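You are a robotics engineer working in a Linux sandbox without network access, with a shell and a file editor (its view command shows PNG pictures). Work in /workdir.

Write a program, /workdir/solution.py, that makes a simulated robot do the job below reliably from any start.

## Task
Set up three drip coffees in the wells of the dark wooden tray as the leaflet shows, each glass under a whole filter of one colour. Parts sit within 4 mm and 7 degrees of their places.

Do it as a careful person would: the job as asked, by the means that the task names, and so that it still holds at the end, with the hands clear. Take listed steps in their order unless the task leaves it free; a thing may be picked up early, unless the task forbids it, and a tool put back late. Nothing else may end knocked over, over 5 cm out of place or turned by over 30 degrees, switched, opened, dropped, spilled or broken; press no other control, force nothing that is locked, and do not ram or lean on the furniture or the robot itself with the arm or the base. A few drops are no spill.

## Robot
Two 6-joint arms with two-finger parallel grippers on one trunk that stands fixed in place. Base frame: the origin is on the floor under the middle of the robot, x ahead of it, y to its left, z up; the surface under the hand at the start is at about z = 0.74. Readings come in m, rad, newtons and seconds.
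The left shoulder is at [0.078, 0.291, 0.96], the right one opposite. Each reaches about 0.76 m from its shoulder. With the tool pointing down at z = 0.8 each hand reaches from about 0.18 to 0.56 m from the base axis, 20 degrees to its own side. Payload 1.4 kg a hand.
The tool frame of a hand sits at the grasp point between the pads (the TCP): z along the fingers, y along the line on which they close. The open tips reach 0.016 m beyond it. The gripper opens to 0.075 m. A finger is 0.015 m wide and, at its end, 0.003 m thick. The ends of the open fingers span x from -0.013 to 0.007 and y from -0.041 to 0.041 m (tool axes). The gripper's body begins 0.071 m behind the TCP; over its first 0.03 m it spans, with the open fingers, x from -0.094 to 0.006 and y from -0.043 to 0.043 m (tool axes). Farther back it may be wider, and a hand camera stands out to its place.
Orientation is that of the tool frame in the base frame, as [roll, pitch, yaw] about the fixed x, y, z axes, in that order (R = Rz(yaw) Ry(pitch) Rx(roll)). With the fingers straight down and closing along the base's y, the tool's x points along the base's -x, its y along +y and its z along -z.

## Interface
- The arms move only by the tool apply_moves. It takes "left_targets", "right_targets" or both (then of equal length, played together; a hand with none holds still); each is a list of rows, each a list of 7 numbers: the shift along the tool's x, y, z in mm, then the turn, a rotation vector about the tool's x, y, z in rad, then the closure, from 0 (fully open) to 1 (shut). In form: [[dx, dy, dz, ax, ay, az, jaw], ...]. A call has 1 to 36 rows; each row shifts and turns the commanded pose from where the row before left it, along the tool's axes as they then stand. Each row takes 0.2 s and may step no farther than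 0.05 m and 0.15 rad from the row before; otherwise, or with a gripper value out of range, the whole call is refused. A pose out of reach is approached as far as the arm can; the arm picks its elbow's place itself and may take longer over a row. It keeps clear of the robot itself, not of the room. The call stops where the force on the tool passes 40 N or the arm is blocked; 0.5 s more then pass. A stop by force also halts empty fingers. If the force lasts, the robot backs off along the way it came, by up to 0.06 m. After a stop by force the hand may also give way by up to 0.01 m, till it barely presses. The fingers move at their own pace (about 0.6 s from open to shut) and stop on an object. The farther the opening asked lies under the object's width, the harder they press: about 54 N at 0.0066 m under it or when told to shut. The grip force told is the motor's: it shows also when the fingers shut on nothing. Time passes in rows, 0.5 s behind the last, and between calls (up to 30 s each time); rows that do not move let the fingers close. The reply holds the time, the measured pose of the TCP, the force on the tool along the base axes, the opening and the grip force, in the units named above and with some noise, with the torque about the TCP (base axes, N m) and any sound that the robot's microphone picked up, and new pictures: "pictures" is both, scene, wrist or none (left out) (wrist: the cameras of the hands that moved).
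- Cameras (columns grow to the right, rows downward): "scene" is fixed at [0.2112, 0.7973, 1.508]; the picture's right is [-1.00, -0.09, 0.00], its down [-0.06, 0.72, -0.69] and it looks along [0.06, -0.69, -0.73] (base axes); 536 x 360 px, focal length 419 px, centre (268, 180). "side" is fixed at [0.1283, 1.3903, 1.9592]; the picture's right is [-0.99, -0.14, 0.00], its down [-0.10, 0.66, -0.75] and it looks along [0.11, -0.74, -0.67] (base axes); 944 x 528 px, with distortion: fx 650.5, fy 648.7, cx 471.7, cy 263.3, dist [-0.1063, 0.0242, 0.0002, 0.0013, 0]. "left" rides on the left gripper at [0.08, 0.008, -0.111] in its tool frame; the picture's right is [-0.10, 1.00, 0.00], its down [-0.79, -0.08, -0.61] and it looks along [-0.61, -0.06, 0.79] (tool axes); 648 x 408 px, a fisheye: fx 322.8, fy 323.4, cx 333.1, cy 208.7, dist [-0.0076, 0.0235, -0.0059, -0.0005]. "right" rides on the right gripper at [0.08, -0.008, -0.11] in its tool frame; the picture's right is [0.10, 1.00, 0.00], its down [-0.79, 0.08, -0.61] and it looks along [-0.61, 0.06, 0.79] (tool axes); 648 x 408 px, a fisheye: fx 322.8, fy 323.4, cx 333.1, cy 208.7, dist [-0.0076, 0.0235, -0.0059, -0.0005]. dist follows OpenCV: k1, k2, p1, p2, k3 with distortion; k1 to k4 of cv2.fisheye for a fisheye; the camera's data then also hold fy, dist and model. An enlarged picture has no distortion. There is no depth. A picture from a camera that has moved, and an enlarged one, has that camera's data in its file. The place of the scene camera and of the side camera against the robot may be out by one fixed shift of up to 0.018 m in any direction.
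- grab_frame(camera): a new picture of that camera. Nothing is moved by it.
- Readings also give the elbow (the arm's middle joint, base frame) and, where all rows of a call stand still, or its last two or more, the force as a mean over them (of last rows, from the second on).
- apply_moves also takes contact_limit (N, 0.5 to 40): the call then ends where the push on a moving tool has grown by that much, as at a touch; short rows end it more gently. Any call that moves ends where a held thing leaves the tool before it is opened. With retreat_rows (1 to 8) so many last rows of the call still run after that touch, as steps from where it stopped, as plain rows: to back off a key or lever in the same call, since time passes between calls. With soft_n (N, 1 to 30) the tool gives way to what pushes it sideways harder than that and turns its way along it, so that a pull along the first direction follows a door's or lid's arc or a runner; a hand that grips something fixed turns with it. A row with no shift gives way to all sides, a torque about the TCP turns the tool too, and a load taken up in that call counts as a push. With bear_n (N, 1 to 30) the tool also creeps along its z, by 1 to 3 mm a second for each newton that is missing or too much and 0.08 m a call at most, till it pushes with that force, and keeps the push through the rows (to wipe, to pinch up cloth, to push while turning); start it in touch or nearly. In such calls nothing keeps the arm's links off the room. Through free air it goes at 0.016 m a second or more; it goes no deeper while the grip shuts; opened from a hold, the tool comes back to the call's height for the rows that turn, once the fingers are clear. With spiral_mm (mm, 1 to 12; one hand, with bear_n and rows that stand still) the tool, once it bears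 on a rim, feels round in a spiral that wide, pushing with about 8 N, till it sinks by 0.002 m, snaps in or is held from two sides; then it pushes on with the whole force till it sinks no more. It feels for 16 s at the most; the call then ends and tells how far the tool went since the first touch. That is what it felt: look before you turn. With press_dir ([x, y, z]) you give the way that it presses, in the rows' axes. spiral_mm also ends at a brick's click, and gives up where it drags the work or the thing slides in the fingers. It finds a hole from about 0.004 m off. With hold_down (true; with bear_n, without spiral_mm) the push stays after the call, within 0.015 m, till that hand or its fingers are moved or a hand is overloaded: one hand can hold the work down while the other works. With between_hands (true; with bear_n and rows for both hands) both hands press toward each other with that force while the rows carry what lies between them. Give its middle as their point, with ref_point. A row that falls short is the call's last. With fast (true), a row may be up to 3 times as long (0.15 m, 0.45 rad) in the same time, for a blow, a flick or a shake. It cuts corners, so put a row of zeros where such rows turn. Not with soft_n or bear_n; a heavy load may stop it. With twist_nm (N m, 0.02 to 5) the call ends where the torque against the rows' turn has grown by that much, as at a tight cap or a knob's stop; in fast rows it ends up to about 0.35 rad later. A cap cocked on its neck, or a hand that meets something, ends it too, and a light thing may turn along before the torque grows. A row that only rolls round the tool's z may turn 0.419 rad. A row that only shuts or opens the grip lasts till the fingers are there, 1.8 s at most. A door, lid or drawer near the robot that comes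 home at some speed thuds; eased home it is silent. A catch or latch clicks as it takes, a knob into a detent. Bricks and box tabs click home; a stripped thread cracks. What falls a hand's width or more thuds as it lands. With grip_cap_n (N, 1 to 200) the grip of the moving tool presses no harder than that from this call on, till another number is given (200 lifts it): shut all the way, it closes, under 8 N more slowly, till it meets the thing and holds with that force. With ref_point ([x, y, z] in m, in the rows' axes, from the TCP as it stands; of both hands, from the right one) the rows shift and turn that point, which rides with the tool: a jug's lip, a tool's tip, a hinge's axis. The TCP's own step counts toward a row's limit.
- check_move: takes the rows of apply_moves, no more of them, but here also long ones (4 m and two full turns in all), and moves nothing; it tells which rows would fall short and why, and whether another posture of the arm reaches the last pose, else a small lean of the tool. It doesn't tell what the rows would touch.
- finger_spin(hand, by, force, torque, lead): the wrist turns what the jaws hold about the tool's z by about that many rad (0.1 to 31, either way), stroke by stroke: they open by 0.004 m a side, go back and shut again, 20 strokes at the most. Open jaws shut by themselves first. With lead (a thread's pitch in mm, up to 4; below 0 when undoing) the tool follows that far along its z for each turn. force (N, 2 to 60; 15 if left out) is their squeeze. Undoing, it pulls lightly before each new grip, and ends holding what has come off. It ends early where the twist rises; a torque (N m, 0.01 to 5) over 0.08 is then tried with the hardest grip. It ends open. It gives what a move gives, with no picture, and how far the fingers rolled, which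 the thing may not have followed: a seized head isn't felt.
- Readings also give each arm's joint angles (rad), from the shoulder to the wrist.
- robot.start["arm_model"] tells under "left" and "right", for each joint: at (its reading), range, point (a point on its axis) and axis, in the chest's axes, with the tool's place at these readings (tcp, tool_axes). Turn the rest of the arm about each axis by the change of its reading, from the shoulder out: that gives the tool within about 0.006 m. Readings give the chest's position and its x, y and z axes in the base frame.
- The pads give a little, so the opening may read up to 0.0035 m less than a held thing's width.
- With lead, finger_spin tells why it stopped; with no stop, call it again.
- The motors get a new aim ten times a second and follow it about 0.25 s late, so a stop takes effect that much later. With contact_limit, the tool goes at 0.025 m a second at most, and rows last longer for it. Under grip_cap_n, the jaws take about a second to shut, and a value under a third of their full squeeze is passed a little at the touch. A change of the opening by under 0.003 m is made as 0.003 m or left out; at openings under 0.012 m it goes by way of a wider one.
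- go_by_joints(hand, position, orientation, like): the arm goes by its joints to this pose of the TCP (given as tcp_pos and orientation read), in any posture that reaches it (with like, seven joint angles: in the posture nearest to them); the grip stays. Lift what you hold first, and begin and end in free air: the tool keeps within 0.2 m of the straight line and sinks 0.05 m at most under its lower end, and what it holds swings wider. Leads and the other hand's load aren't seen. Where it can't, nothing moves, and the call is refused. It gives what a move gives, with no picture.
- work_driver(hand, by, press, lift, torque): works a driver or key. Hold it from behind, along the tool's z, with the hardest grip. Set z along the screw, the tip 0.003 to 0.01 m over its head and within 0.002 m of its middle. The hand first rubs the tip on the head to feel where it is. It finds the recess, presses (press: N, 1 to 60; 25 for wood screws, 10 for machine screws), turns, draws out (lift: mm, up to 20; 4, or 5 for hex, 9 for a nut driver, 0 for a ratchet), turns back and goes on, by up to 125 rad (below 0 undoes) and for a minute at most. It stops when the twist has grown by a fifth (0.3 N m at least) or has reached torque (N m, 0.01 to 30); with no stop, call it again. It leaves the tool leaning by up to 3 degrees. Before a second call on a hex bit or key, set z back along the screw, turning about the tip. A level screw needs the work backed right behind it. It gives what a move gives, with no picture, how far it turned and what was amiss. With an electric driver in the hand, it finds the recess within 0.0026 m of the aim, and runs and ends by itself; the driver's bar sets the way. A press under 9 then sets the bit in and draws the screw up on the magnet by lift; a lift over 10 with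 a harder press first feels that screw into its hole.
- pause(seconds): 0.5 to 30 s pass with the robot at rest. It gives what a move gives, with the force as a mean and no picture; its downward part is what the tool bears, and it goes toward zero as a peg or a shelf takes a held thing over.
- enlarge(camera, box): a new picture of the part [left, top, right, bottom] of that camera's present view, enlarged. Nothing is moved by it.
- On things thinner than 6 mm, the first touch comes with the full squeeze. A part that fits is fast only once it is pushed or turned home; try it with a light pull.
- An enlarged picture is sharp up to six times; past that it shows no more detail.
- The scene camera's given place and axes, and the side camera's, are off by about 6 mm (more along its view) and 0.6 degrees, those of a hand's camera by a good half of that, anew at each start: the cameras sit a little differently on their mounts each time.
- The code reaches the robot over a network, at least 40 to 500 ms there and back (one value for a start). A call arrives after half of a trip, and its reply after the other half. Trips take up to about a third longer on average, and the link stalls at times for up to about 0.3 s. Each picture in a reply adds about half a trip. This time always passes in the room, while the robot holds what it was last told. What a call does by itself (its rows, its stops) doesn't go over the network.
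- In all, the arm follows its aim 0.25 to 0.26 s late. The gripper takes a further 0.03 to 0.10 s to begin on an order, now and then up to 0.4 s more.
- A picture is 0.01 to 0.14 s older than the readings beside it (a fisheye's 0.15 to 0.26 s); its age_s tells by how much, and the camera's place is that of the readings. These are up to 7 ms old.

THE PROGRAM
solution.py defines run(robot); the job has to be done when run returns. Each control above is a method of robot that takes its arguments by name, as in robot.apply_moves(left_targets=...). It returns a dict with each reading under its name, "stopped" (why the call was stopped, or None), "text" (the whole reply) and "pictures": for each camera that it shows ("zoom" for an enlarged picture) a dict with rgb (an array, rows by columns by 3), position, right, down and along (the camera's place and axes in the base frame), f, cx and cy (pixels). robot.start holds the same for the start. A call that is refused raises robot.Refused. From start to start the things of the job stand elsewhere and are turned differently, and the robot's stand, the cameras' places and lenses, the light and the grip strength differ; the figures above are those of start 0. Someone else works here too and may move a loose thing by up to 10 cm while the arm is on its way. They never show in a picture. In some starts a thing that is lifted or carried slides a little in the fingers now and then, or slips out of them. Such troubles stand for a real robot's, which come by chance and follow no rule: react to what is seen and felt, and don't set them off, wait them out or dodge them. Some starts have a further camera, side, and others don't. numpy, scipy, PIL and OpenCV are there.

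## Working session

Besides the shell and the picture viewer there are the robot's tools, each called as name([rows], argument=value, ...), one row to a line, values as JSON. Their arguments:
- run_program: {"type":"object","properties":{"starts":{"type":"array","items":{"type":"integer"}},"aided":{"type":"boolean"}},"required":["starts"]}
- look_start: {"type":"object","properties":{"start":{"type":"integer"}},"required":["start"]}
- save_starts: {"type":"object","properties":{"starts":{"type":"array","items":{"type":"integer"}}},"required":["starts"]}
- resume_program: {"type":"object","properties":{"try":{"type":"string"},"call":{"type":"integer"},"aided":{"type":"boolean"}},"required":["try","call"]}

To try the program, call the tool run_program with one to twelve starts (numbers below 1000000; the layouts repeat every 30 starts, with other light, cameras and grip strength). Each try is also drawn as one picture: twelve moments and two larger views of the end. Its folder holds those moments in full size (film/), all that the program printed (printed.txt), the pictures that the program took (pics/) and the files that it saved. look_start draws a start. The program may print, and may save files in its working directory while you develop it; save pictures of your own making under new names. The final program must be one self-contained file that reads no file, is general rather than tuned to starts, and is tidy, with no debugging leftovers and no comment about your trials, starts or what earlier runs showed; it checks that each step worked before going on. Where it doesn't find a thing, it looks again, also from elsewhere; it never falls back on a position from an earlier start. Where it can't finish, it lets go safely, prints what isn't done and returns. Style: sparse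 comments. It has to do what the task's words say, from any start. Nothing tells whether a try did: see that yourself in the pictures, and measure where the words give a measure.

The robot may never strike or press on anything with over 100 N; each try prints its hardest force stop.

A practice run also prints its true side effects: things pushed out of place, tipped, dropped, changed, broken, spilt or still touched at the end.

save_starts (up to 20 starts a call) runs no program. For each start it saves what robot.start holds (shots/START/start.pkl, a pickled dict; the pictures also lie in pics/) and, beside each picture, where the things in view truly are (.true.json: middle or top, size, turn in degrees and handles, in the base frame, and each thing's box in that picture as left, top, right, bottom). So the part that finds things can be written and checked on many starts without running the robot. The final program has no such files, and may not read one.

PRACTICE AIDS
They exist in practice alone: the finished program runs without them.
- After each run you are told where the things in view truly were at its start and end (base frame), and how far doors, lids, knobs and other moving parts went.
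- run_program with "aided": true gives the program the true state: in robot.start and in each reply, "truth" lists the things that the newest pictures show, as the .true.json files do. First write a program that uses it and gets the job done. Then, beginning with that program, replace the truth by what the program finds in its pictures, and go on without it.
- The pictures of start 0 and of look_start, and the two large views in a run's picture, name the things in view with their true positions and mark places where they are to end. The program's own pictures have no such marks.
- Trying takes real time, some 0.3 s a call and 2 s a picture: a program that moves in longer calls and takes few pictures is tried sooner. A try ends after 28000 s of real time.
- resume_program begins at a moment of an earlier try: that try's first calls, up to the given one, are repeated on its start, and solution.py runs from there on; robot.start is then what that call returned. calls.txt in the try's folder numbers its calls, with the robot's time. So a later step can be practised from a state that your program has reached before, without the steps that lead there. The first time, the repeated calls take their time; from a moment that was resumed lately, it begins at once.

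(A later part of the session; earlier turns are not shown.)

```bash
cd /workdir; cat src/d_arm.py
```

```text
# ---------------------------------------------------------------- arms

class Belief:
    """One Kalman state for the errors of both arms and the places of all things."""

    def __init__(self):
        self.x, self.P = np.zeros(0), np.zeros((0, 0))

    def add(self, sigmas):
        index = len(self.x) + np.arange(len(sigmas))
        self.x, self.P = np.r_[self.x, np.zeros(len(sigmas))], block_diag(self.P, spread(sigmas))
        return index

    def forget(self, index, mean, sigmas, keep=0.0):
        self.x[index] = keep * self.x[index] + (1 - keep) * np.asarray(mean)
        self.P[index] *= keep
        self.P[:, index] *= keep
        self.P[index, index] += (1 - keep ** 2) * np.square(sigmas)

    def slope(self, function, index, x):
        value, H = function(x), np.zeros((6, len(x)))
        for i in index:
            H[:, i] = (function(x + 1e-6 * (np.arange(len(x)) == i)) - value) / 1e-6
        return value, H

    def update(self, misfit, index, weights, noise, limit=np.inf):
        """Drives weights @ misfit(x) toward zero, unless that is too unlikely."""
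        x = self.x
        for _ in range(2):
            value, H = self.slope(misfit, index, x)
            value, H = weights @ (value + H @ (self.x - x)), weights @ H
            S = H @ self.P @ H.T + noise
            gain = np.linalg.solve(S, H @ self.P).T
            x = self.x - gain @ value
        if value @ np.linalg.solve(S, value) > limit:
            return False
        P = self.P - gain @ S @ gain.T
        self.x, self.P = x, (P + P.T) / 2
        return True


class Chain:
    """An arm as six angles: swing, shoulder, elbow, wrist pitch, wrist yaw and roll."""

    def __init__(self, model, chest):
        points, axes = np.array(model["point"]) + chest, unit(model["axis"])
        tool = Pose(np.array(model["tcp"]) + chest, np.array(model["tool_axes"]).T)
        self.base = np.r_[points[0, :2], points[1, 2]]
        plane = np.array([np.cross(axes[1], UP), UP])
        wrist = points[6] + axes[6] * ((points[5] - points[6]) @ axes[6])
        self.offset = plane[0] @ (points[1] - self.base)
        self.links = np.linalg.norm(np.diff([points[1], points[3], points[4], wrist], axis=0) @ plane.T, axis=1)
        self.wrist = tool.into(wrist)
        sign = np.sign([axes[0, 2], 1, 1, 1, axes[5] @ np.cross(tool.R[:, 2], axes[1]), axes[6] @ tool.R[:, 2]])
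        room = (np.array(model["range"]) - np.array(model["at"])[:, None])[[0, 1, 3, 4, 5, 6]]
        self.low, self.high = np.sort(self.angles(tool)[:, None] + room * sign[:, None]).T

    def solve(self, p, R):
        """The angles for many poses at once, and the reach left over."""
        w = p + R @ self.wrist - self.base
        swing = np.arctan2(w[..., 1], w[..., 0])
        out = np.stack([np.cos(swing), np.sin(swing), 0 * swing], -1)
        across, y, z = np.cross(UP, out), R[..., 1], R[..., 2]
        pitch = np.arctan2((z * out).sum(-1), z[..., 2]) % (2 * np.pi)
        yaw = np.arcsin(np.clip((z * across).sum(-1), -1, 1))
        side = unit(np.cross(across, z))
        roll = np.arctan2(-(y * side).sum(-1), (y * np.cross(z, side)).sum(-1))
        a, b, c = self.links
        r, h = (w * out).sum(-1) - self.offset - c * np.sin(pitch), w[..., 2] - c * np.cos(pitch)
        elbow = np.arccos(np.clip((r * r + h * h - a * a - b * b) / (2 * a * b), -1, 1))
        shoulder = np.arctan2(r, h) - np.arctan2(b * np.sin(elbow), a + b * np.cos(elbow))
        return np.stack([swing, shoulder, elbow, pitch - shoulder - elbow, yaw, roll], -1), a + b - np.hypot(r, h)

    def angles(self, pose):
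        return self.solve(pose.p, pose.R)[0]

    def pose(self, angles):
        swing, pitch, links = angles[..., :1], np.cumsum(angles[..., 1:4], -1), self.links[:, None]
        out = np.concatenate([np.cos(swing), np.sin(swing), 0 * swing], -1)
        wrist = self.base + out * (self.offset + np.sin(pitch) @ links) + UP * (np.cos(pitch) @ links)
        R = Rotation.from_euler("ZYX", np.concatenate([swing, pitch[..., 2:], -angles[..., 4:5]], -1)).as_matrix()
        R = R @ rot(angles[..., 5:] * UP)
        return Pose(wrist - R @ self.wrist, R)

    def swing(self, p):
        return np.arctan2(p[1] - self.base[1], p[0] - self.base[0])


class Trouble(Exception):
    pass


@dataclass
class Shot:
    arm: object
    picture: dict
    angles: np.ndarray
    opening: float


class Arm:
    """Moves in true poses: the belief holds how far the joints, the tool and the base are from their readings."""
    STEADY = np.repeat([0.04, 0.003, 0.02, 0.004], [6, 3, 3, 3])
    PASSING = np.repeat([0.0012, 0.005], 3)
    FRICTION = np.radians([0.3, 0.8, 0.5, 0.55, 0.55, 0.45])
    PLAY = np.radians([0.3, 1.1, 0.3, 0.5, 0.5, 0.5])  # what a joint needs extra to turn back
    WIDEST = 0.075

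    def __init__(self, robot, name, belief):
        self.robot, self.name, self.belief = robot, name, belief
        self.side = 1 if name == "left" else -1
        self.chain = Chain(robot.start["arm_model"][name], np.array(robot.start["chest position"]))
        self.index = belief.add(np.r_[self.STEADY, self.PASSING])
        self.take(robot.start)
        self.aim, self.seen_at = self.chain.pose(self.angles), self.angles
        self.jaw, self.load, self.grip = 0.0, None, None
        self.way, self.adrift, self.parked = np.ones(6), True, False
        self.lens = robot.start["pictures"][name]
        self.mount = self.aim.inv() @ camera_of(self.lens)
        # taken together, the errors leave the fingertips within millimetres of their reading
        middle = np.array([0.42, 0.1 * self.side, 0.82])
        read = Pose(middle, tool_rot(self.chain.swing(middle), 0.3))
        belief.update(lambda x: self.tool_at(self.chain.angles(read), x) - read, self.index[:15], np.eye(3, 6),
                      spread([0.003] * 3))

    def take(self, reply):
        R = Rotation.from_euler("xyz", reply[self.name + "_orientation"]).as_matrix()
        self.angles = self.chain.angles(Pose(np.array(reply[self.name + "_tcp_pos"]), R))
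        self.opening, self.joints = reply[self.name + "_opening"], list(reply[self.name + "_joint angles"])

    def call(self, control, **arguments):
        try:
            return getattr(self.robot, control)(**arguments)
        except self.robot.Refused as refusal:
            raise Trouble(f"{control} was refused: {refusal}") from refusal

    def tool_at(self, angles, x):
        e = x[self.index]
        tool = self.chain.pose(angles + e[:6]) @ Pose(e[6:9], rot(e[9:12]))
        return tool.moved(e[15:] + np.r_[e[12:15], 0, 0, 0])

    def solve(self, p, R):
        e = self.belief.x[self.index]
        R = rot(-e[18:]) @ R @ rot(-e[9:12])
        angles, spare = self.chain.solve(p - e[12:15] - e[15:18] - R @ e[6:9], R)
        return angles - e[:6], spare

    def angles_for(self, tool):
        return self.solve(tool.p, tool.R)[0]

    @property
    def tool(self):
        return self.tool_at(self.angles, self.belief.x)

    @property
    def empty(self):
        return self.opening < 0.002

    def arrive(self, angles):
        keep = np.exp(-0.01 - np.linalg.norm(angles - self.seen_at))
        self.belief.forget(self.index[15:], 0, self.PASSING, keep)
        self.seen_at = angles

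    def send(self, aims, step):
        """Runs through these commanded angles; tells why the arm stopped early, if it did."""
        rows, aim = [], self.aim
        low, high = self.chain.low + 0.01, self.chain.high - 0.01
        for goal in (self.chain.pose(np.clip(angles, low, high)) for angles in aims):
            change = goal - aim
            count = int(max(np.linalg.norm(change[:3]) / step, np.linalg.norm(change[3:]) / 0.13)) + 1
            for left in range(count, 0, -1):
                shift, turn = (goal - aim).reshape(2, 3) @ aim.R / left
                shift, turn = np.round(shift / MM, 1), np.round(turn, 3)  # as finely as the robot takes them
                aim = aim @ Pose(shift * MM, rot(turn))
                rows.append(([*map(float, np.r_[shift, turn]), self.jaw], aim))
        for first in range(0, len(rows), 36):
            targets, reached = zip(*rows[first:first + 36])
            reply = self.call("apply_moves", **{self.name + "_targets": list(targets)})
            self.take(reply)
            self.aim, self.parked = reached[-1], False
            short, measured = "hand out of reach" in reply["text"], self.chain.pose(self.angles)
            self.adrift |= short
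            if reply["stopped"] or short and np.linalg.norm((self.aim - measured) * np.repeat([1, 0.1], 3)) > 0.025:
                self.aim, self.adrift = measured, True
                raise Trouble(f"the {self.name} arm stopped: {reply['stopped'] or 'it cannot go there'}")

    def follow(self, tools, step=0.03):
        """Passes through these poses, each joint led by its friction."""
        path = np.array([self.angles] + [self.angles_for(tool) for tool in tools])
        turns = np.diff(path, axis=0)
        for turn in turns:
            self.way = np.where(np.abs(turn) > 0.0015, np.sign(turn), self.way)
        self.send(path[1:] + 0.6 * self.FRICTION * np.clip(turns / 0.004, -1, 1), step)

    def straight(self, tool, step=0.015):
        start = self.tool
        change = tool - start
        count = int(max(np.linalg.norm(change[:3]) / (0.8 * step), np.linalg.norm(change[3:]) / 0.1)) + 1
        self.follow([start.moved(change * (k + 1) / count) for k in range(count)], step)

    def nudge(self, point, goal):
        """One step of feedback that brings a point of the tool, with the tool's axes, to a pose close by."""
        def at(angles):
            return self.tool_at(angles, self.belief.x) @ upright(point)

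        now, weights = at(self.angles), 1 / np.array([0.0005, 0.0005, 0.001, 0.003, 0.003, 0.003])
        slope = np.array([(at(self.angles + step) - now) * weights for step in 1e-5 * np.eye(6)]) / 1e-5
        turn = np.linalg.solve(slope @ slope.T + np.eye(6) / 0.03 ** 2, slope @ (weights * (goal - now)))
        back = turn * self.way < -0.0015
        self.way = np.where(back, -self.way, self.way)
        lag = self.chain.angles(self.aim) - self.angles + back * self.way * self.PLAY
        self.send([self.angles + np.clip(lag, -0.06, 0.06) + 0.85 * turn], 0.005)

    def anchor(self):
        """Makes the commanded pose known again, in free air."""
        aim = self.chain.pose(self.angles)
        with suppress(Trouble):
            self.take(self.call("go_by_joints", hand=self.name, position=aim.p.tolist(), like=self.joints,
                                orientation=Rotation.from_matrix(aim.R).as_euler("xyz").tolist()))
            self.aim, self.adrift = aim, False

    def open_to(self, width, **options):
        self.jaw = float(np.clip(1 - width / self.WIDEST, 0, 1))
        self.take(self.call("apply_moves", **{self.name + "_targets": [[0] * 6 + [self.jaw]] * 3}, **options))

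    def shoot(self, around=None):
        """An undistorted picture of these points of the tool frame, or a wide one."""
        box = np.array([-210, -200, 210, 40])
        if around is not None:
            q = self.mount.into(around)
            uv = self.lens["f"] * unit(q[:, :2]) * np.arctan2(flat(q), q[:, 2])[:, None]
            box = np.clip(np.r_[uv.min(0), uv.max(0)], [-220, -200, -160, -160], [160, 60, 220, 110])
        box = np.maximum(box + [self.lens["cx"], self.lens["cy"]] * 2, 0)
        self.take(self.call("pause", seconds=0.5))
        reply = self.call("enlarge", camera=self.name, box=[int(edge) for edge in box])
        return Shot(self, reply["pictures"]["zoom"], self.angles, self.opening)

    def calibrate(self):
        """Finds where the camera truly sits from the outline of the fingers."""
        shot = self.shoot(np.array([[7, -55, -10], [7, 55, -10], [7, 0, -50], [20, 0, 30]]) * MM)
        lever = np.eye(6)
        lever[:3, 3:] = skew(self.mount.p)
        prior = lever @ spread([0.004] * 3, [0.005] * 3) @ lever.T
        fit = View(shot.picture, self.mount).fit(Fingers(shot.opening), upright([0, 0, 0]), prior)
        if fit is None or fit.quality < 0.7:
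            return False
        self.mount = fit.pose.inv() @ self.mount
        return True
```

```bash
cd /workdir; cat src/e_world.py
```

```text
# ---------------------------------------------------------------- what is where

RAIL = 0.024
MARKS = {"glass": [(29.3, 77), (24.5, 20)], "plate": [(41, 8), (31, 15.4)], "chamber": [(26.5, 56), (29.5, 56)],
         "press": [(24.5, 3)], "lid": [(31, 7)], "tray": [(27.3, 18)]}  # the clearest circles, in mm
CLEAR = {"glass": 0.57, "plate": 0.6, "chamber": 0.68, "press": 0.61, "lid": 0.68, "tray": 0.6}  # least fit of a find


class Part:
    def __init__(self, belief, kind, colour):
        self.belief, self.kind, self.colour, self.shape = belief, kind, colour, SHAPES[kind]
        self.index = belief.add(np.zeros(4))
        self.standing = False  # its place is known and no hand holds it
        self.slot = None  # which coffee it has become part of
        self.merit, self.sightings = 0.0, 0  # how clearly and how often it has been seen there
        self.slant = np.eye(3)
        self.tries, self.last_seen = 0, None

    def __str__(self):
        return f"{self.colour} {self.kind}"

    def pose_in(self, x):
        return Pose(x[self.index[:3]], self.slant @ rot(UP * x[self.index[3]]))

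    @property
    def pose(self):
        return self.pose_in(self.belief.x)

    @property
    def askew(self):
        return self.slant[2, 2] < 1

    @property
    def sure(self):
        return self.standing and self.merit > 0 and self.sightings > 1

    def put(self, p, sigma, yaw=0.0):
        turns = self.kind == "tray"
        self.belief.forget(self.index, [*p, yaw * turns], [sigma, sigma, 0.0003, 0.2 * turns])
        self.standing, self.slant = True, np.eye(3)

    def lay(self, pose):
        """Notes a pose that is not upright."""
        self.belief.forget(self.index, [*pose.p, 0], [0.005, 0.005, 0.005, 0])
        self.standing, self.slant = True, levelled(pose.R[:, 2]).T

    def loosen(self, sigma):
        self.belief.P[self.index[:2], self.index[:2]] += sigma ** 2


class World:
    def __init__(self, belief):
        self.belief = belief
        self.tray = Part(belief, "tray", "wooden")
        self.parts = [Part(belief, kind, "clear" if kind == "glass" else colour)
                      for kind in KINDS for colour in COLOURS]
        self.blank = belief.x.copy(), belief.P.copy()

    def standing(self):
        return [part for part in [self.tray] + self.parts if part.standing]

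    def unsure(self):
        return [part for part in [self.tray] + self.parts if not part.sure]

    def start_over(self):
        self.belief.x, self.belief.P = map(np.copy, self.blank)
        for part in self.standing():
            part.standing = False

    def take_stock(self, shots):
        """Finds the things in the survey's pictures; the richest go first, as they pin down the arms' errors best."""
        def richness(shot):
            self.start_over()
            return len(self.digest(shot, search=True)[1])

        shots = sorted(shots, key=richness, reverse=True)
        for first in (0, 2, 4, 1):
            self.start_over()
            for shot in shots[first:] + shots[:first]:
                self.digest(shot, search=True)
            if len(self.unsure()) < 5:
                return

    def aim_view(self, view, shot, subject=None, centre=None):
        """Sets the view's camera as now believed, and all that may hide the subject."""
        arm = shot.arm
        tool = arm.tool_at(shot.angles, self.belief.x)
        view.camera = tool @ arm.mount
        view.blockers = [(Fingers(shot.opening), tool), (Stand, upright([0, 0, 0]))]
        if arm.load not in (None, subject):
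            view.blockers.append((arm.load.shape, tool @ arm.grip))
        if centre is not None:
            sight = unit(centre - view.camera.p)
            for part in self.standing():
                pose = part.pose
                miss = np.linalg.norm(np.cross(pose.p - view.camera.p, sight))
                if part is not subject and miss < part.shape.radius + subject.shape.radius + 0.06:
                    view.blockers.append((part.shape, pose))

    def misfit(self, shot, part, seen):
        arm = shot.arm
        return (lambda x: arm.tool_at(shot.angles, x) @ arm.mount @ seen - part.pose_in(x)), np.r_[arm.index, part.index]

    def track(self, view, shot, part, slack=(0.001, 0.02)):
        """Fits a part about where it is believed to be."""
        pose = part.pose
        self.aim_view(view, shot, part, pose.p)
        _, H = self.belief.slope(*self.misfit(shot, part, view.camera.inv() @ pose), self.belief.x)
        fit = view.fit(part.shape, pose, H @ self.belief.P @ H.T + spread(np.repeat(slack, 3)))
        least = 0.33 if part.kind == "lid" and part.slot is not None else 0.45  # a seated lid has faint edges
        return fit if fit and fit.share > part.shape.least and fit.quality > least else None

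    def absorb(self, view, shot, part, fit, limit=30):
        sight = fit.pose.p - view.camera.p
        doubt = 0.002 + 0.25 * np.linalg.norm(sight) / (view.f * min(part.shape.radius, 0.25 * fit.share))
        floor = block_diag(np.outer(sight, sight) * doubt ** 2 + spread([0.0002] * 3),
                           spread([0.004 + doubt + 0.1 * part.askew] * 3))
        noise = 1.5 ** 2 * np.eye(6) + fit.grasp @ floor @ fit.grasp.T
        if not self.belief.update(*self.misfit(shot, part, view.camera.inv() @ fit.pose), fit.grasp, noise, limit):
            return False
        if part.askew:
            part.slant = levelled(fit.pose.R[:, 2]).T
        part.merit, part.sightings = max(part.merit, fit.merit), part.sightings + 1
        return True

    def in_sight(self, view, shot, part):
        """What share of a part's outline the view should show."""
        pose = part.pose
        self.aim_view(view, shot)
        reach = np.linalg.norm(pose.p - view.camera.p)
        if view.f / reach < 600 or not view.framed(pose.p, -view.f * part.shape.radius / reach):
            return 0.0
        self.aim_view(view, shot, part, pose.p)
        return view.outline(part.shape, pose)[3]

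    def looks_right(self, view, part, fit):
        """In a wide picture, a loose part has to match in colour too unless its outline leaves no doubt."""
        loose = part is not self.tray and part.slot is None and not part.askew
        if not loose or view.f > 600 or fit.share < 0.6 or part.sure and fit.quality > CLEAR[part.kind]:
            return True
        return colour_of(view, part.kind, fit.pose) in (part.colour, UNCLEAR)

    def digest(self, shot, search=False, skip=None):
        """Takes in a picture; gives its view and the things that it confirms."""
        shot.arm.arrive(shot.angles)
        view = View(shot.picture, None)
        self.aim_view(view, shot)
        confirmed, doubted = [], []
        for part in sorted(self.standing(), key=lambda part: np.linalg.norm(part.pose.p - view.camera.p)):
            sunk = part.kind == "press" and part.slot is not None
            share = 0.0 if part is skip or sunk else self.in_sight(view, shot, part)
            if share > 1.2 * part.shape.least:
                fit = self.track(view, shot, part, (0.002, 0.05) if part.askew else (0.001, 0.02))
                if fit and self.looks_right(view, part, fit) and self.absorb(view, shot, part, fit):
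                    confirmed.append(part)
                elif share > 0.7:
                    doubted.append(part)
        for part in doubted:
            part.merit = 0.0
        if search:
            self.search(view, shot, confirmed)
        self.aim_view(view, shot)
        return view, confirmed

    def guesses(self, view, shot):
        """What each circle in the picture could be, as (kind, pose, prior)."""
        self.aim_view(view, shot)
        eye, level = view.camera.p, TABLE + 0.02
        arm = shot.arm
        _, H = self.belief.slope(lambda x: arm.tool_at(shot.angles, x) @ arm.mount - view.camera, arm.index,
                                 self.belief.x)
        turn = (H @ self.belief.P @ H.T)[3:, 3:]
        for centre, radius in view.circles(level):
            row = np.r_[UP, np.cross(centre - eye, UP)] @ H
            slack = 0.012 + 2.5 * np.sqrt(row @ self.belief.P @ row)
            for kind, marks in MARKS.items():
                for r, z in np.array(marks) * MM:
                    p = eye + (centre - eye) * r / radius - UP * z
                    if -slack < p[2] - TABLE < slack + RAIL * (kind != "tray") and lean(eye - p) < 1.2:
                        sight = (p - eye) * 0.03
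                        prior = block_diag(np.outer(sight, sight) + spread([0.0015] * 3), turn + spread([0.02] * 3))
                        yield kind, upright(p), prior

    def search(self, view, shot, confirmed):
        """Looks all over a picture for the things that it has not confirmed."""
        found, wells = [], []
        for kind, guess, prior in self.guesses(view, shot):
            if kind == "tray":
                wells.append((guess, prior))
            elif not self.covered(view, guess.p + UP * SHAPES[kind].height / 2, confirmed):
                fit = colour_of(view, kind, guess) and view.fit(SHAPES[kind], guess, prior)
                colour = fit and fit.share > 0.6 and fit.quality > CLEAR[kind] and colour_of(view, kind, fit.pose)
                if colour and colour != UNCLEAR and (self.on_tray(fit.pose.p) or on_wood(view, kind, fit.pose)):
                    found.append((kind, colour, fit))
        for well, prior in wells if self.tray not in confirmed else ():
            for other, _ in wells:
                step = other.p - well.p
                if abs(flat(step) / Tray.pitch - 1) < 0.12 and abs(step[1]) > abs(step[0]):
                    guess = upright(well.p, np.arctan2(step[1], step[0]) % np.pi)
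                    fit = view.fit(self.tray.shape, guess, prior + spread([0] * 5, 0.03))
                    if fit and fit.share > 0.55 and fit.quality > CLEAR["tray"]:
                        found.append(("tray", self.tray.colour, fit))
        camera = view.camera
        for kind, colour, fit in sorted(found, key=lambda entry: (entry[0] != "plate", -entry[2].quality)):
            self.aim_view(view, shot)
            fit.pose = view.camera @ camera.inv() @ fit.pose
            if kind == "tray" or not self.covered(view, fit.pose.p + UP * SHAPES[kind].height / 2, confirmed):
                part = self.identify(kind, colour, fit, confirmed)
                if part and self.settle(view, shot, part, fit):
                    confirmed.append(part)

    @staticmethod
    def covered(view, point, parts):
        return any(part.kind != "tray" and np.linalg.norm(np.cross(
            part.pose.p + UP * part.shape.height / 2 - view.camera.p, unit(point - view.camera.p))) < 0.022
            for part in parts)

    def identify(self, kind, colour, fit, confirmed):
        """Which thing a new sighting is: one that stood about there, or one that is not where it was."""
        alike = [part for part in [self.tray] + self.parts if (part.kind, part.colour) == (kind, colour)
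                 and part.slot is None and part not in confirmed]
        alike.sort(key=lambda part: flat(part.pose.p - fit.pose.p))
        near = [part for part in alike if part.standing and flat(part.pose.p - fit.pose.p) < 0.04]
        lost = [part for part in alike if not part.standing or part.merit == 0]
        weak = [part for part in alike if part.merit + 0.1 < fit.merit]
        return next(iter(near + lost + weak), None)

    def on_tray(self, p):
        return self.tray.standing and (np.abs(self.tray.pose.into(p)[:2]) < Tray.half).all()

    def settle(self, view, shot, part, fit):
        """Stands a part where it was seen, on what bears it there, unless something clearer stands there."""
        rivals = [other for other in self.parts if other.standing and part not in (other, self.tray)
                  and flat(other.pose.p - fit.pose.p) < max(other.shape.radius, part.shape.radius)]
        if any(other.slot is not None or other.merit > fit.merit + 0.2 * ((part.kind == "plate") - (other.kind == "plate"))
               for other in rivals):
            return False
        before = self.belief.x.copy(), self.belief.P.copy(), dict(vars(part))
        levels = [RAIL, 0.0] if part.kind == "plate" else [0.0]
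        if part is not self.tray and self.on_tray(fit.pose.p):
            in_well = abs((self.tray.pose.into(fit.pose.p)[0] / Tray.pitch + 0.5) % 1 - 0.5) * Tray.pitch < 0.006
            levels = [Tray.floor, Tray.height] if in_well else [Tray.height]
        for level in levels:
            part.put([*fit.pose.p[:2], TABLE + level], 0.1, np.arctan2(fit.pose.R[1, 0], fit.pose.R[0, 0]))
            part.merit, part.sightings = 0.0, 0
            if self.absorb(view, shot, part, fit, 20):
                for other in rivals:
                    other.standing = False
                return True
        self.belief.x, self.belief.P = before[:2]
        vars(part).update(before[2])
        return False
```

```bash
cd /workdir; cat src/f_plan.py
```

```text
# ---------------------------------------------------------------- where a hand fits

@dataclass
class Handling:
    """Heights are over the part's own foot."""
    opening: float  # to go over it
    width: float  # as read while it is held
    tips: float  # height of the fingertips
    touch: float  # where the pads bear, over the fingertips
    seat: float  # over the foot of what it rests on
    depth: float  # how far it sinks into that


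HANDLING = {kind: Handling(*np.array(sizes) * MM) for kind, sizes in {
    "glass": (75, 60.5, 57, 14, 11, 7),
    "plate": (75, 64, 10.5, 3.5, 72, 6),
    "chamber": (75, 57, 36, 13, 7.6, 8),
    "press": (36, 11, 21, 7, 22, 34),
    "lid": (38, 14, 15, 7, 49.8, 6)}.items()}
CORNERS = np.array([(6.5, 0, -20), (6.5, 0, 16), (-4.15, 0, 15.9), (-27, 0, -10)]) * MM
PAD = join(line(a, b, 0.1 * MM) for a, b in zip(CORNERS, CORNERS[1:]))[0]
TILTS = np.linspace(-0.4, 1.0, 15)
TURNS = np.linspace(-2.0, 2.0, 21)
HOVER = 0.035
SPARE = 0.007  # nearer than this to its full stretch an arm cannot be steered


def grasp_at(kind, pose, heading, tilt):
    """The tool's place and axes that put the part's axis through the middle of the pads."""
    handling, R = HANDLING[kind], tool_rot(heading, tilt)
    ahead, _, up = np.moveaxis(tool_rot(0.0, tilt) @ PAD.T, -2, 0)
    lowest = up.min(-1, keepdims=True)
    ahead = np.where(up < lowest + handling.touch, ahead, np.nan)
    middle = (np.nanmin(ahead, -1, keepdims=True) + np.nanmax(ahead, -1, keepdims=True)) / 2
    return pose.out(UP * (handling.tips - lowest) - np.cross(R[..., 1], UP) * middle), pose.R @ R


def hand_points(opening):
    """Points on the fingers, and on the rest of the hand, in the tool frame."""
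    gap = opening / 2 / MM
    fingers = [(x, side * y, z) for z, thick in ((16, 3), (2, 5.5), (-12, 8), (-30, 16)) for side in (1, -1)
               for x in (7, 0.45 * z - 6, 0.9 * z - 19) for y in (gap, gap + thick)]
    rest = [(x, side * y, -52) for x in (7, -25, -60, -94) for y in (gap, gap + 24) for side in (1, -1)]
    rest += [(x, y, z) for x in (7, -44, -94) for y in (-45, 0, 45) for z in (-71, -101)]
    rest += [(x, y, z) for x, z in ((40, -125), (72, -125), (86, -142), (102, -129), (89, -111)) for y in (-20, 0, 20)]
    rest += [(x, y, z) for x in (-9, -130) for y in (-32, 0, 32) for z in (-136, -170, -205, -240)]
    return np.array(fingers) * MM, np.array(rest) * MM


def clearance(points, posts):
    """The least distance of each set of points from the posts (x, y, radius, top) and the robot's stand."""
    aside = np.hypot(points[..., :1] - posts[:, 0], points[..., 1:2] - posts[:, 1]) - posts[:, 2]
    return np.minimum(outside(aside, points[..., 2:] - posts[:, 3]).min(-1, initial=1.0), Stand.distance(points)).min(-1)


def berth(arm, angles):
    """How far the hand is, at each set of angles, from where the robot halts it to spare its own body."""
    tool = arm.chain.pose(angles)
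    points = tool.p[:, None] + np.vstack(hand_points(Arm.WIDEST)) @ tool.R.transpose(0, 2, 1)
    shoulder = flat(points - arm.chain.base) - np.interp(points[..., 2], [0.98, 1.02], [0.066, 0.056])
    return np.minimum(Stand.distance(points), shoulder).min(1) - 0.002


def post(kind, pose):
    hull = pose.out(np.vstack([ring(r, z, 8)[0] for r, z in SHAPES[kind].hull]))
    middle = (hull.min(0) + hull.max(0)) / 2
    return [*middle[:2], flat(hull - middle).max(), hull[:, 2].max()]


def hand_costs(arm, tcp, R, opening, posts, beside, rise, ease, wall):
    """How awkward these tool poses are for reach and room; the fingers only mind the posts `beside`."""
    cost = 0 * tcp[..., 0]
    for z, least, weight in ((rise, 0.0, 0.5), (0.0, SPARE, 2.0)):
        angles, spare = arm.solve(tcp + UP * z, R)
        free = (angles > arm.chain.low + 0.06).all(-1) & (angles < arm.chain.high - 0.06).all(-1)
        cost += np.where(free & (spare > least), weight * np.maximum(1 - spare / ease, 0) ** 2, np.inf)
    ok = np.isfinite(cost)
    if not ok.any():
        return cost
    fingers, rest = (tcp[ok][:, None] + points @ R[ok].transpose(0, 2, 1) for points in hand_points(opening))
    room = np.min([clearance(fingers, beside), clearance(rest, posts), rest[..., 2].min(-1) - TABLE,
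                   (wall + 0.25 * (rest[..., 2] - TABLE) - rest[..., 0]).min(-1), berth(arm, angles[ok])], axis=0)
    cost[ok] += np.where(room > 0.003, 4 * np.maximum(1 - room / 0.022, 0) ** 2, np.inf)
    return cost


@dataclass
class Move:
    cost: float
    part: Part = None
    arm: Arm = None
    tilt: float = 0.0
    pick: float = 0.0  # headings
    place: float = 0.0
    slot: int = None  # the coffee that it goes to, or else
    spot: np.ndarray = None  # a place on the table


class Planner:
    FAIR = 4.0

    def __init__(self, world, arms):
        self.world, self.arms = world, arms
        self.stacks = [[], [], []]
        self.tried = []  # (arm, place, heading): a second try had better come from another side
        footprints = [part.pose.out(ring(0.012, 0, 8)[0]) for part in world.standing()]
        self.ground = ConvexHull(np.vstack(footprints)[:, :2]).equations
        plates = np.array([part.pose.p for part in world.standing() if part.pose.p[2] > TABLE + RAIL - 0.002])
        along = unit(plates[plates[:, 0].argmax()] - plates[plates[:, 0].argmin()]) if len(plates) else None
        self.rail = [[*(p + along * step)[:2], 0.024, TABLE + RAIL]
                     for p in plates for step in np.linspace(-0.06, 0.06, 5)]

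    def bearer(self, slot, kind):
        """What this part of a coffee rests on, once that is in place."""
        below = [self.world.tray] + self.stacks[slot]
        level = KINDS.index(kind) - (kind == "lid")
        return below[level] if level < len(below) else None

    def seat(self, slot, kind):
        """Where the foot of this part of a coffee belongs: on its bearer, and drawn toward the well's axis."""
        well = self.world.tray.pose.out(np.array([(1 - slot) * Tray.pitch, 0, 0]))
        bearer = self.bearer(slot, kind)
        if bearer is self.world.tray:
            base = well
        else:
            base = bearer.pose.p if bearer else self.seat(slot, KINDS[KINDS.index(kind) - 1 - (kind == "lid")])
        return base + np.r_[np.clip(0.5 * (well - base)[:2], -0.0007, 0.0007), HANDLING[kind].seat]

    def posts(self, without=None, built=0, loose=True):
        """All that stands about; `built` adds so many layers of the coffees ahead of time."""
        tray = self.world.tray.pose
        posts = [[*tray.out(np.array([x, y, 0]))[:2], 0.036, TABLE + Tray.height]
                 for x in np.linspace(-0.155, 0.155, 7) for y in (-0.028, 0.028)] + self.rail
        posts += [post(kind, upright(self.seat(slot, kind))) for slot in range(3) for kind in KINDS[:built]]
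        posts += [post(part.kind, part.pose) for part in self.world.parts if part.standing and part is not without
                  and (part.slot is not None or loose and KINDS.index(part.kind) >= built - 1)]
        return np.array(posts)

    def wall(self, kind, p):
        """How far out the hand may go at table height: the leaflet may rise just behind a far part."""
        backed = p[0] > self.world.tray.pose.p[0] + 0.08 and p[2] < TABLE + 0.01
        return p[0] + SHAPES[kind].radius + 0.025 if backed else 1.0

    def costs(self, arm, kind, pose, posts, picking):
        """For each tilt, the least cost of holding a part at this pose, and the heading that has it."""
        handling, p = HANDLING[kind], pose.p
        fine = not picking and p[2] > TABLE + 0.005
        headings = arm.chain.swing(p) + TURNS
        beside = posts[(flat(posts - np.r_[p, 0]) > 0.015) & (posts[:, 3] > p[2] + 0.006)]
        cost = 0.4 * TURNS ** 2 + hand_costs(
            arm, *grasp_at(kind, pose, headings[None], TILTS[:, None]),
            handling.opening if picking else min(handling.width + 0.013, Arm.WIDEST), posts, beside,
            HOVER + handling.depth * (p[2] > TABLE + 0.05), 0.065 if fine else 0.035, self.wall(kind, p))
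        for other, place, heading in self.tried:
            cost += 1.5 * (other is arm and flat(place - p) < 0.015 and abs(place[2] - p[2]) < 0.005) * (
                np.abs(headings - heading) < 0.45)
        bias = (TILTS - 0.3) ** 2 * (10 if fine else 3)
        return cost.min(1) + np.where(fine & (np.abs(TILTS - 0.4) > 0.35), np.inf, bias), headings[cost.argmin(1)]

    def between(self, part, start, end, posts, **goal):
        best = Move(np.inf)
        for arm in self.arms:
            if max(flat(start.p - arm.chain.base), flat(end - arm.chain.base)) < 0.76:
                pick, picks = self.costs(arm, part.kind, start, posts, True)
                place, places = self.costs(arm, part.kind, upright(end), posts, False)
                k = np.argmin(pick + place)
                if pick[k] + place[k] < best.cost:
                    best = Move(pick[k] + place[k], part, arm, TILTS[k], picks[k], places[k], **goal)
        return best

    def direct(self, part, slot):
        return self.between(part, part.pose, self.seat(slot, part.kind), self.posts(part), slot=slot)

    def spots(self, radius, posts, near, count):
        """Free spots of the table, close to these points and apart from each other; and how cramped they are."""
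        spots = np.mgrid[0.24:self.world.tray.pose.p[0] + 0.08:0.015, -0.55:0.55:0.015, TABLE:1].reshape(3, -1).T
        spots = spots[(spots[:, :2] @ self.ground[:, :2].T + self.ground[:, 2] < 0).all(1)]
        room = clearance(spots[:, None] - UP, posts) - radius
        cramped = 4 * np.maximum(1 - room / 0.04, 0) ** 2
        order, chosen = np.argsort(cramped + sum(flat(spots - p) for p in near)), []
        for k in order[room[order] > 0.012]:
            if len(chosen) < count and all(flat(spots[k] - other) > 0.035 for other, _ in chosen):
                chosen.append((spots[k], cramped[k]))
        return chosen

    def aside(self, part, slot):
        """A move to a free spot of the table from where the part can reach its coffee when its turn comes."""
        now, later = self.posts(part), self.posts(part, KINDS.index(part.kind) + 1)
        start, seat, best = part.pose, self.seat(slot, part.kind), Move(np.inf)
        for spot, cramped in self.spots(part.shape.radius, self.posts(), (start.p, seat, seat), 40):
            move = self.between(part, start, spot, now, spot=spot)
            move.cost += cramped
            if move.cost < best.cost:
                move.cost += self.between(part, upright(spot), seat, later).cost
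                best = min(best, move, key=lambda move: move.cost)
        return best

    def set_down(self, move):
        """A free spot of the table for a part that is already in the hand."""
        posts, k, options = self.posts(), np.argmin(np.abs(TILTS - move.tilt)), [move]
        for spot, cramped in self.spots(move.part.shape.radius, posts, [move.arm.tool.p], 60):
            costs, headings = self.costs(move.arm, move.part.kind, upright(spot), posts, False)
            options.append(replace(move, cost=costs[k] + cramped, place=headings[k], slot=None, spot=spot))
        return min(options[1:] or options, key=lambda move: move.cost)

    def slots_for(self, part):
        if part.kind != "glass":
            return [COLOURS.index(part.colour)]
        return [slot for slot in range(3) if not self.stacks[slot]]

    def pick_cost(self, part, posts):
        return min(self.costs(arm, part.kind, part.pose, posts, True)[0].min() for arm in self.arms)

    def choose(self, tasks):
        """The next move for these (part, slot) pairs; it first saves any part that would be walled in."""
        move = min((self.direct(*task) for task in tasks), key=lambda move: move.cost)
        if move.cost > self.FAIR:
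            relay = min((self.aside(*task) for task in tasks), key=lambda move: move.cost)
            if relay.cost + 1.5 < move.cost:
                return relay
        if move.part is None:
            return move
        fixed = self.posts(loose=False)
        after = np.vstack([fixed, post(move.part.kind, upright(self.seat(move.slot, move.part.kind)))])
        for part in self.world.parts:
            if part.standing and part.slot is None and part is not move.part and part.tries < 3:
                cost = self.pick_cost(part, after)
                if cost > self.FAIR and cost > self.pick_cost(part, fixed) + 1.5:
                    rescue = self.aside(part, self.slots_for(part)[0])
                    if rescue.cost < cost + 2:
                        return rescue
        return move
```

```bash
cd /workdir; cat src/g_job.py
```

```text
# ---------------------------------------------------------------- the job

SURVEY = [(0.9, 0.36, 0.1), (0.35, 0.26, -0.25), (0.0, 0.36, 0.1), (0.25, 0.45, 0.45), (-0.45, 0.45, 0.45),
          (-0.9, 0.37, 0.1), (-0.7, 0.27, -0.25)]  # outward swing, radius and tilt
GRIP_DOUBTS = [(0, 0.0015, 0.03), (0, 0.004, 0.12), (0, 0.008, 0.3),  # how far slid down, and how unsure in place and turn
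               (0.008, 0.004, 0.12), (0.016, 0.004, 0.12), (-0.008, 0.004, 0.12)]


class Job:
    TRIES = 10

    def __init__(self, robot):
        self.belief = Belief()
        self.arms = [Arm(robot, name, self.belief) for name in ("left", "right")]
        self.world, self.planner = World(self.belief), None
        self.move, self.placings = None, 0
        self.upset, self.unchecked = False, []

    # -- getting about

    @staticmethod
    def perch(arm, swing, radius, tilt):
        heading = arm.side * swing
        return Pose(np.r_[arm.chain.base[:2] + radius * rot(UP * heading)[:2, 0], 1.0], tool_rot(heading, tilt))

    @staticmethod
    def within_reach(arm, tool):
        out = rot(UP * arm.chain.swing(tool.p))[:, 0]
        for _ in range(6):
            tool = Pose(tool.p - out * max(SPARE - arm.solve(tool.p, tool.R)[1], 0), tool.R)
        return tool

    @staticmethod
    def off_robot(arm, tool, points, most):
        """Shifts a pose away from the robot's own body, if need be, and by this much at most."""
        shifts = np.outer(np.linspace(0, min(most, 0.16), 25), unit(rot(UP * arm.chain.swing(tool.p))[:, 0] + [1, 0, 0]))
        room = np.minimum(berth(arm, arm.solve(tool.p + shifts, tool.R)[0]) + 0.012,
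                          Stand.distance(tool.out(points) + shifts[:, None]).min(1))
        return Pose(tool.p + shifts[np.minimum(room, 0.028).argmax()], tool.R)

    def route(self, arm, start, goal, height):
        """Up, across at this height, and down."""
        turns = [rot(-UP * arm.chain.swing(end.p)) @ end.R for end in (start, goal)]
        turn = rotvec(turns[1] @ turns[0].T)
        path = [start.raised(z - start.p[2]) for z in np.arange(start.p[2] + 0.02, height, 0.02)]
        count = int(max(flat(goal.p - start.p) / 0.025, np.linalg.norm(turn) / 0.1)) + 1
        for share in np.linspace(0, 1, count + 1):
            p = np.r_[(start.p + share * (goal.p - start.p))[:2], height]
            path.append(Pose(p, rot(UP * arm.chain.swing(p)) @ rot(share * turn) @ turns[0]))
        path += [goal.raised(z - goal.p[2]) for z in np.arange(goal.p[2], height, 0.02)[::-1]]
        return [self.within_reach(arm, tool) for tool in path]

    def glide(self, arm, goal):
        """Goes to a pose in free air, no higher than it takes to clear all things."""
        start = arm.tool
        points = np.vstack(hand_points(arm.opening))
        if arm.load:
            points = np.vstack([points, arm.grip.out(ring(arm.load.shape.radius, 0, 12)[0])])
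        posts = self.planner.posts() if self.planner else np.array([[0.4, 0, 1, TABLE + 0.15]])
        lowest = max(start.p[2], goal.p[2])
        for height in lowest + np.arange(0, max(1.03 - lowest, 0.01), 0.015):
            path = self.route(arm, start, goal, height)
            leeway = np.array([min(np.linalg.norm(tool.p - end.p) for end in (start, goal)) for tool in path])
            path = [self.off_robot(arm, tool, points, 0.7 * most) for tool, most in zip(path, leeway)]
            room = clearance(np.array([tool.out(points) for tool in path]), posts)
            if (room > np.minimum(0.024, 0.5 * leeway - 0.01)).all():
                break
        arm.follow(path)
        if arm.adrift:
            arm.anchor()

    def park(self, arm):
        if not arm.parked:
            self.glide(arm, self.perch(arm, *SURVEY[0]))
            arm.parked = True

    def travel(self, arm, goal):
        self.park(self.arms[arm is self.arms[0]])
        self.glide(arm, goal)

    def rise(self, arm, height, step=0.015):
        arm.straight(self.within_reach(arm, arm.tool.raised(height)), step)

    def lower(self, arm, goal, point, height, leeway):
        """Brings a point of the tool frame to this height over its goal, sinking only while it is in line."""
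        target, level, stuck = goal.out(point), None, 0
        for _ in range(70):
            tool = arm.tool
            off = tool.out(point) - target
            left = off[2] - height
            in_line = flat(off) < leeway(off[2]) * (1 + 0.1 * stuck)
            if in_line and left < 0.0008:
                return True
            stuck = stuck + 1 if level is not None and off[2] > level - 0.0005 else 0
            if stuck == 0:
                level = off[2]
            if stuck > 12:
                return False
            sink = min(left, 0.0015 + 0.25 * left, 4 * leeway(off[2])) if in_line or left < 0 else 0.0
            turn = rotvec(goal.R @ tool.R.T)
            R = rot(turn * np.clip(np.linalg.norm(turn) / 0.03, 0.3, 1)) @ tool.R
            arm.nudge(point, Pose(target + UP * (off[2] - sink), R))
        return False

    # -- finding things

    def survey(self):
        shots = []
        for arm in self.arms:
            self.park(arm)
        for arm in self.arms:
            calibrated = False
            for stop in SURVEY:
                self.travel(arm, self.perch(arm, *stop))
                calibrated = calibrated or arm.calibrate()
                shots.append(arm.shoot())
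            if not calibrated:
                raise Trouble(f"the {arm.name} camera does not make out its fingers")
        self.world.take_stock(shots)
        self.hunt(self.world.unsure())
        if not self.world.tray.standing:
            raise Trouble("the tray is not to be found")
        self.planner = Planner(self.world, self.arms)

    def go_over(self, spot, turn=0.0):
        """Takes the handier arm to where its camera has a spot in plain view."""
        arm = min(self.arms, key=lambda arm: flat(spot - arm.chain.base) + 0.05 * arm.parked)
        tilt = np.interp(flat(spot - arm.chain.base), [0.15, 0.4, 0.7], [-0.3, 0.1, 0.5])
        heading = arm.chain.swing(spot) + turn
        back = rot(UP * heading)[:, 0] * (0.02 + (1.04 - spot[2]) * tilt)
        goal = Pose(np.r_[(spot - back)[:2], 0.97], tool_rot(heading, tilt))
        self.travel(arm, self.off_robot(arm, goal, np.zeros((1, 3)), 0.16))
        return arm

    def hunt(self, parts):
        """Looks for these things, first about where they were and then all over the table."""
        spots = [part.pose.p if part.standing else part.last_seen for part in parts]
        spots = [np.r_[spot[:2], TABLE] for spot in spots if spot is not None]
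        grid = [np.array([x, y, TABLE]) for y in np.linspace(0.5, -0.5, 5) for x in (0.27, 0.48, 0.68)]
        if spots:
            grid.sort(key=lambda p: flat(p - spots[0]))
        for spot, turn in [(spot, turn) for turn in (0.0, 0.7, -0.7) for spot in spots] + [(p, 0.0) for p in grid]:
            if all(part.sure for part in parts):
                return
            self.world.digest(self.go_over(spot, turn).shoot(), search=True)
            for part in parts:
                if part.standing and part.merit > 0 and not part.sure:
                    self.world.digest(self.go_over(part.pose.p, turn - 0.3).shoot(), search=True)
        for part in parts:
            part.standing = part.standing and part.merit > 0

    def close_look(self, arm, part, p, skip=None):
        """Takes in a near picture of what the hand holds and of a part's place."""
        around = [arm.tool.into(p + ring(part.shape.radius + 0.018, z, 12)[0]) for z in (-0.02, part.shape.height)]
        if arm.load:
            around += [arm.grip.out(ring(part.shape.radius + 0.008, z, 12)[0]) for z in (0, part.shape.height)]
        shot = arm.shoot(np.vstack(around))
        if arm.load:
            self.check_grip(shot)
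        return (shot, *self.world.digest(shot, skip=skip))

    def take_out(self, part):
        if part.slot is not None:
            self.planner.stacks[part.slot].remove(part)
        part.standing, part.slot, part.last_seen = False, None, part.pose.p

    def inspect(self, arm, part):
        """Looks whether the top part of a coffee sits in its place; if not, it no longer counts as set."""
        seat = self.planner.seat(part.slot, part.kind)
        for turn in (None, 0.5, -0.5):
            if arm is None or turn:
                arm = self.go_over(seat, turn or 0.0)
            shot, view, _ = self.close_look(arm, part, seat, skip=part)
            fits = [self.world.track(view, shot, part, slack) for slack in ((0.0015, 0.03), (0.005, 0.15))]
            if not any(fits):
                continue
            fit = max(filter(None, fits), key=lambda fit: fit.quality + 0.04 * (fit is fits[0]))
            off, sight = fit.pose.p - seat, unit(seat - view.camera.p)
            if lean(fit.pose.R[:, 2]) < 0.06 and np.linalg.norm(off - 0.6 * sight * (off @ sight)) < 0.0035:
                if part.kind != "press":
                    self.world.absorb(view, shot, part, fit)
                return True
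            if turn and fit.quality > 0.5:
                self.take_out(part)
                part.lay(fit.pose)
                return False
        self.take_out(part)
        return False

    # -- handling

    def check_grip(self, shot):
        """Measures how the part sits in the fingers."""
        arm = shot.arm
        if arm.empty:
            raise Trouble(f"the {arm.load} has left the fingers")
        view = View(shot.picture, None)
        self.world.aim_view(view, shot, arm.load, (arm.tool @ arm.grip).p)
        about = np.eye(6)
        about[:3, 3:] = -skew(arm.tool.R @ arm.grip.p)
        best = None
        for slide, shift, turn in GRIP_DOUBTS:
            if slide and best and best.quality > 0.55:
                break
            guess = (arm.tool @ arm.grip).raised(-slide)
            fit = view.fit(arm.load.shape, guess, about @ spread([shift] * 3, [turn] * 3) @ about.T)
            if fit and fit.share > 0.2 and fit.quality > (best.quality + 0.03 if best else 0.42):
                best = fit
        if best:
            arm.grip = arm.tool.inv() @ best.pose
        return best

    def pick(self, move):
        """Takes hold of the part, unless things are not where the plan has them."""
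        arm, part, handling = move.arm, move.part, HANDLING[move.part.kind]
        top = part.shape.height - handling.tips

        def goal(height=0.0):
            tool = Pose(*grasp_at(part.kind, part.pose, move.pick, move.tilt))
            return self.within_reach(arm, tool.raised(height)) if height else tool

        self.planner.tried.append((arm, part.pose.p, move.pick))
        arm.open_to(handling.opening)
        planned = {thing: thing.pose.p for thing in self.world.standing()}
        self.travel(arm, goal(top + HOVER))
        part.loosen(0.002)
        self.world.digest(arm.shoot(), search=True)
        if any(flat(thing.pose.p - p) > 0.012 for thing, p in planned.items()):
            return
        for height in (top + 0.015, top * 0.5 + 0.008):
            arm.straight(goal(height))
            part.loosen(0.001)
            if part not in self.close_look(arm, part, part.pose.p)[2]:
                self.take_out(part)
                self.rise(arm, top + HOVER - height)
                return
        if not self.lower(arm, goal(), np.zeros(3), 0.0, lambda height: 0.001 + 0.1 * max(height, 0)):
            raise Trouble(f"the fingers do not get down to the {part}")
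        arm.open_to(0.0, grip_cap_n=20)
        self.take_out(part)
        if abs(arm.opening - handling.width) > 0.005:
            raise Trouble(f"the fingers have missed the {part}")
        arm.load, arm.grip = part, arm.tool.inv() @ part.pose
        arm.grip.p[1] -= arm.grip.out(UP * (handling.tips + handling.touch))[1]
        self.rise(arm, 0.02 + handling.depth * (part.pose.p[2] > TABLE + 0.05))
        self.check_grip(arm.shoot(arm.grip.out(np.vstack(
            [ring(part.shape.radius + 0.012, z, 12)[0] for z in (0, part.shape.height)]))))

    def place(self, move):
        """Sets the held part into its coffee or onto the table; it keeps hold of one that does not go in."""
        arm, part, handling = move.arm, move.part, HANDLING[move.part.kind]
        bearer = None if move.slot is None else self.planner.bearer(move.slot, part.kind)
        depth = handling.depth if bearer else 0.0

        def seat():
            return self.planner.seat(move.slot, part.kind) if bearer else move.spot

        def goal():
            R = tool_rot(move.place, move.tilt)
            R = levelled(R @ arm.grip.R[:, 2]) @ R
            return Pose(seat() - R @ arm.grip.p, R)

        def leeway(height):
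            if not bearer:
                return 0.003
            return 0.0014 if height < depth - 0.002 else 0.0007 + 0.15 * max(height - depth - 0.002, 0)

        self.planner.tried.append((arm, seat(), move.place))
        self.travel(arm, goal().raised(depth + HOVER))
        if bearer:
            bearer.loosen(0.001)
        seen = self.close_look(arm, part, seat())[2]
        arm.straight(self.within_reach(arm, goal().raised(depth + 0.018)))
        seen += self.close_look(arm, part, seat())[2]
        if bearer and bearer not in seen:
            before = seat()
            if bearer not in self.world.digest(arm.shoot(), search=True)[1] or flat(seat() - before) > 0.008:
                raise Trouble(f"the {bearer} is not seen where it was")
        self.lower(arm, goal(), arm.grip.p, depth + 0.006, leeway)
        self.close_look(arm, part, seat())
        self.lower(arm, goal(), arm.grip.p, 0.0, leeway)
        self.close_look(arm, part, seat())
        held = arm.tool @ arm.grip
        if bearer and (held.p[2] > seat()[2] + 0.003 or flat(held.p - seat()) > 0.0035 or lean(held.R[:, 2]) > 0.07):
            self.rise(arm, max(seat()[2] + depth + 0.02 - held.p[2], 0.01), 0.008)
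            return
        arm.open_to(handling.width + 0.013)
        arm.load = None
        part.put(seat(), 0.002)
        if bearer:
            part.slot = move.slot
            self.planner.stacks[move.slot].append(part)
        self.rise(arm, part.shape.height - handling.tips + 0.025, 0.008)
        if bearer:
            self.inspect(arm, part)

    def recover(self):
        """Gets the hands clear after trouble, and has the coffees looked over."""
        self.upset, self.unchecked = False, [0, 1, 2]
        for arm in self.arms:
            if arm.load:
                arm.open_to(0.0)
                if arm.empty:
                    arm.load.last_seen, arm.load = arm.tool.p, None
            if not arm.parked:
                if not arm.load:
                    arm.open_to(max(arm.opening + 0.012, 0.036))
                with suppress(Trouble):
                    self.rise(arm, 0.035)
                arm.anchor()

    # -- the order of things

    def tasks(self):
        """The (part, slot) pairs of the lowest layer that is still to be done."""
        for level, kind in enumerate(KINDS):
            tasks = [(part, slot) for part in self.world.parts
                     if part.kind == kind and part.slot is None and part.tries < self.TRIES
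                     for slot in self.planner.slots_for(part) if len(self.planner.stacks[slot]) == level]
            if tasks:
                return tasks
        return []

    def step(self):
        """Does the next thing that is due; False once there is none."""
        lost = [part for part in self.world.parts if not part.standing and part.tries < self.TRIES]
        if self.upset:
            self.recover()
        elif self.move and self.move.arm.load:
            self.placings += 1
            self.place(self.move if self.placings < 4 else self.planner.set_down(self.move))
        elif self.unchecked:
            stack = self.planner.stacks[self.unchecked[-1]]
            if not stack or self.inspect(None, stack[-1]):
                self.unchecked.pop()
        elif lost:
            self.hunt(lost)
            for part in lost:
                part.tries += 0 if part.standing else 5
        elif self.tasks():
            tasks = self.tasks()
            self.move, self.placings = self.planner.choose(tasks), 0
            if self.move.part:
                self.move.part.tries += 1
                self.pick(self.move)
            else:
                self.move = None
                for part in {part for part, _ in tasks}:
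                    part.tries += 4
                    self.take_out(part)
        elif self.move:
            self.move, self.unchecked = None, [0, 1, 2]
        else:
            return False
        return True

    def build(self):
        for _ in range(200):
            try:
                if not self.step():
                    return
            except Trouble as trouble:
                print("Trouble:", trouble)
                self.upset = True

    def finish(self):
        for arm in self.arms:
            with suppress(Trouble):
                self.park(arm)
        undone = [str(part) for part in self.world.parts if part.slot is None]
        print("Not in place: " + ", ".join(undone) if undone else "The three coffees are set up.")


def run(robot):
    job = Job(robot)
    try:
        job.survey()
        job.build()
    except Trouble as trouble:
        print("Stopped:", trouble)
    job.finish()
```

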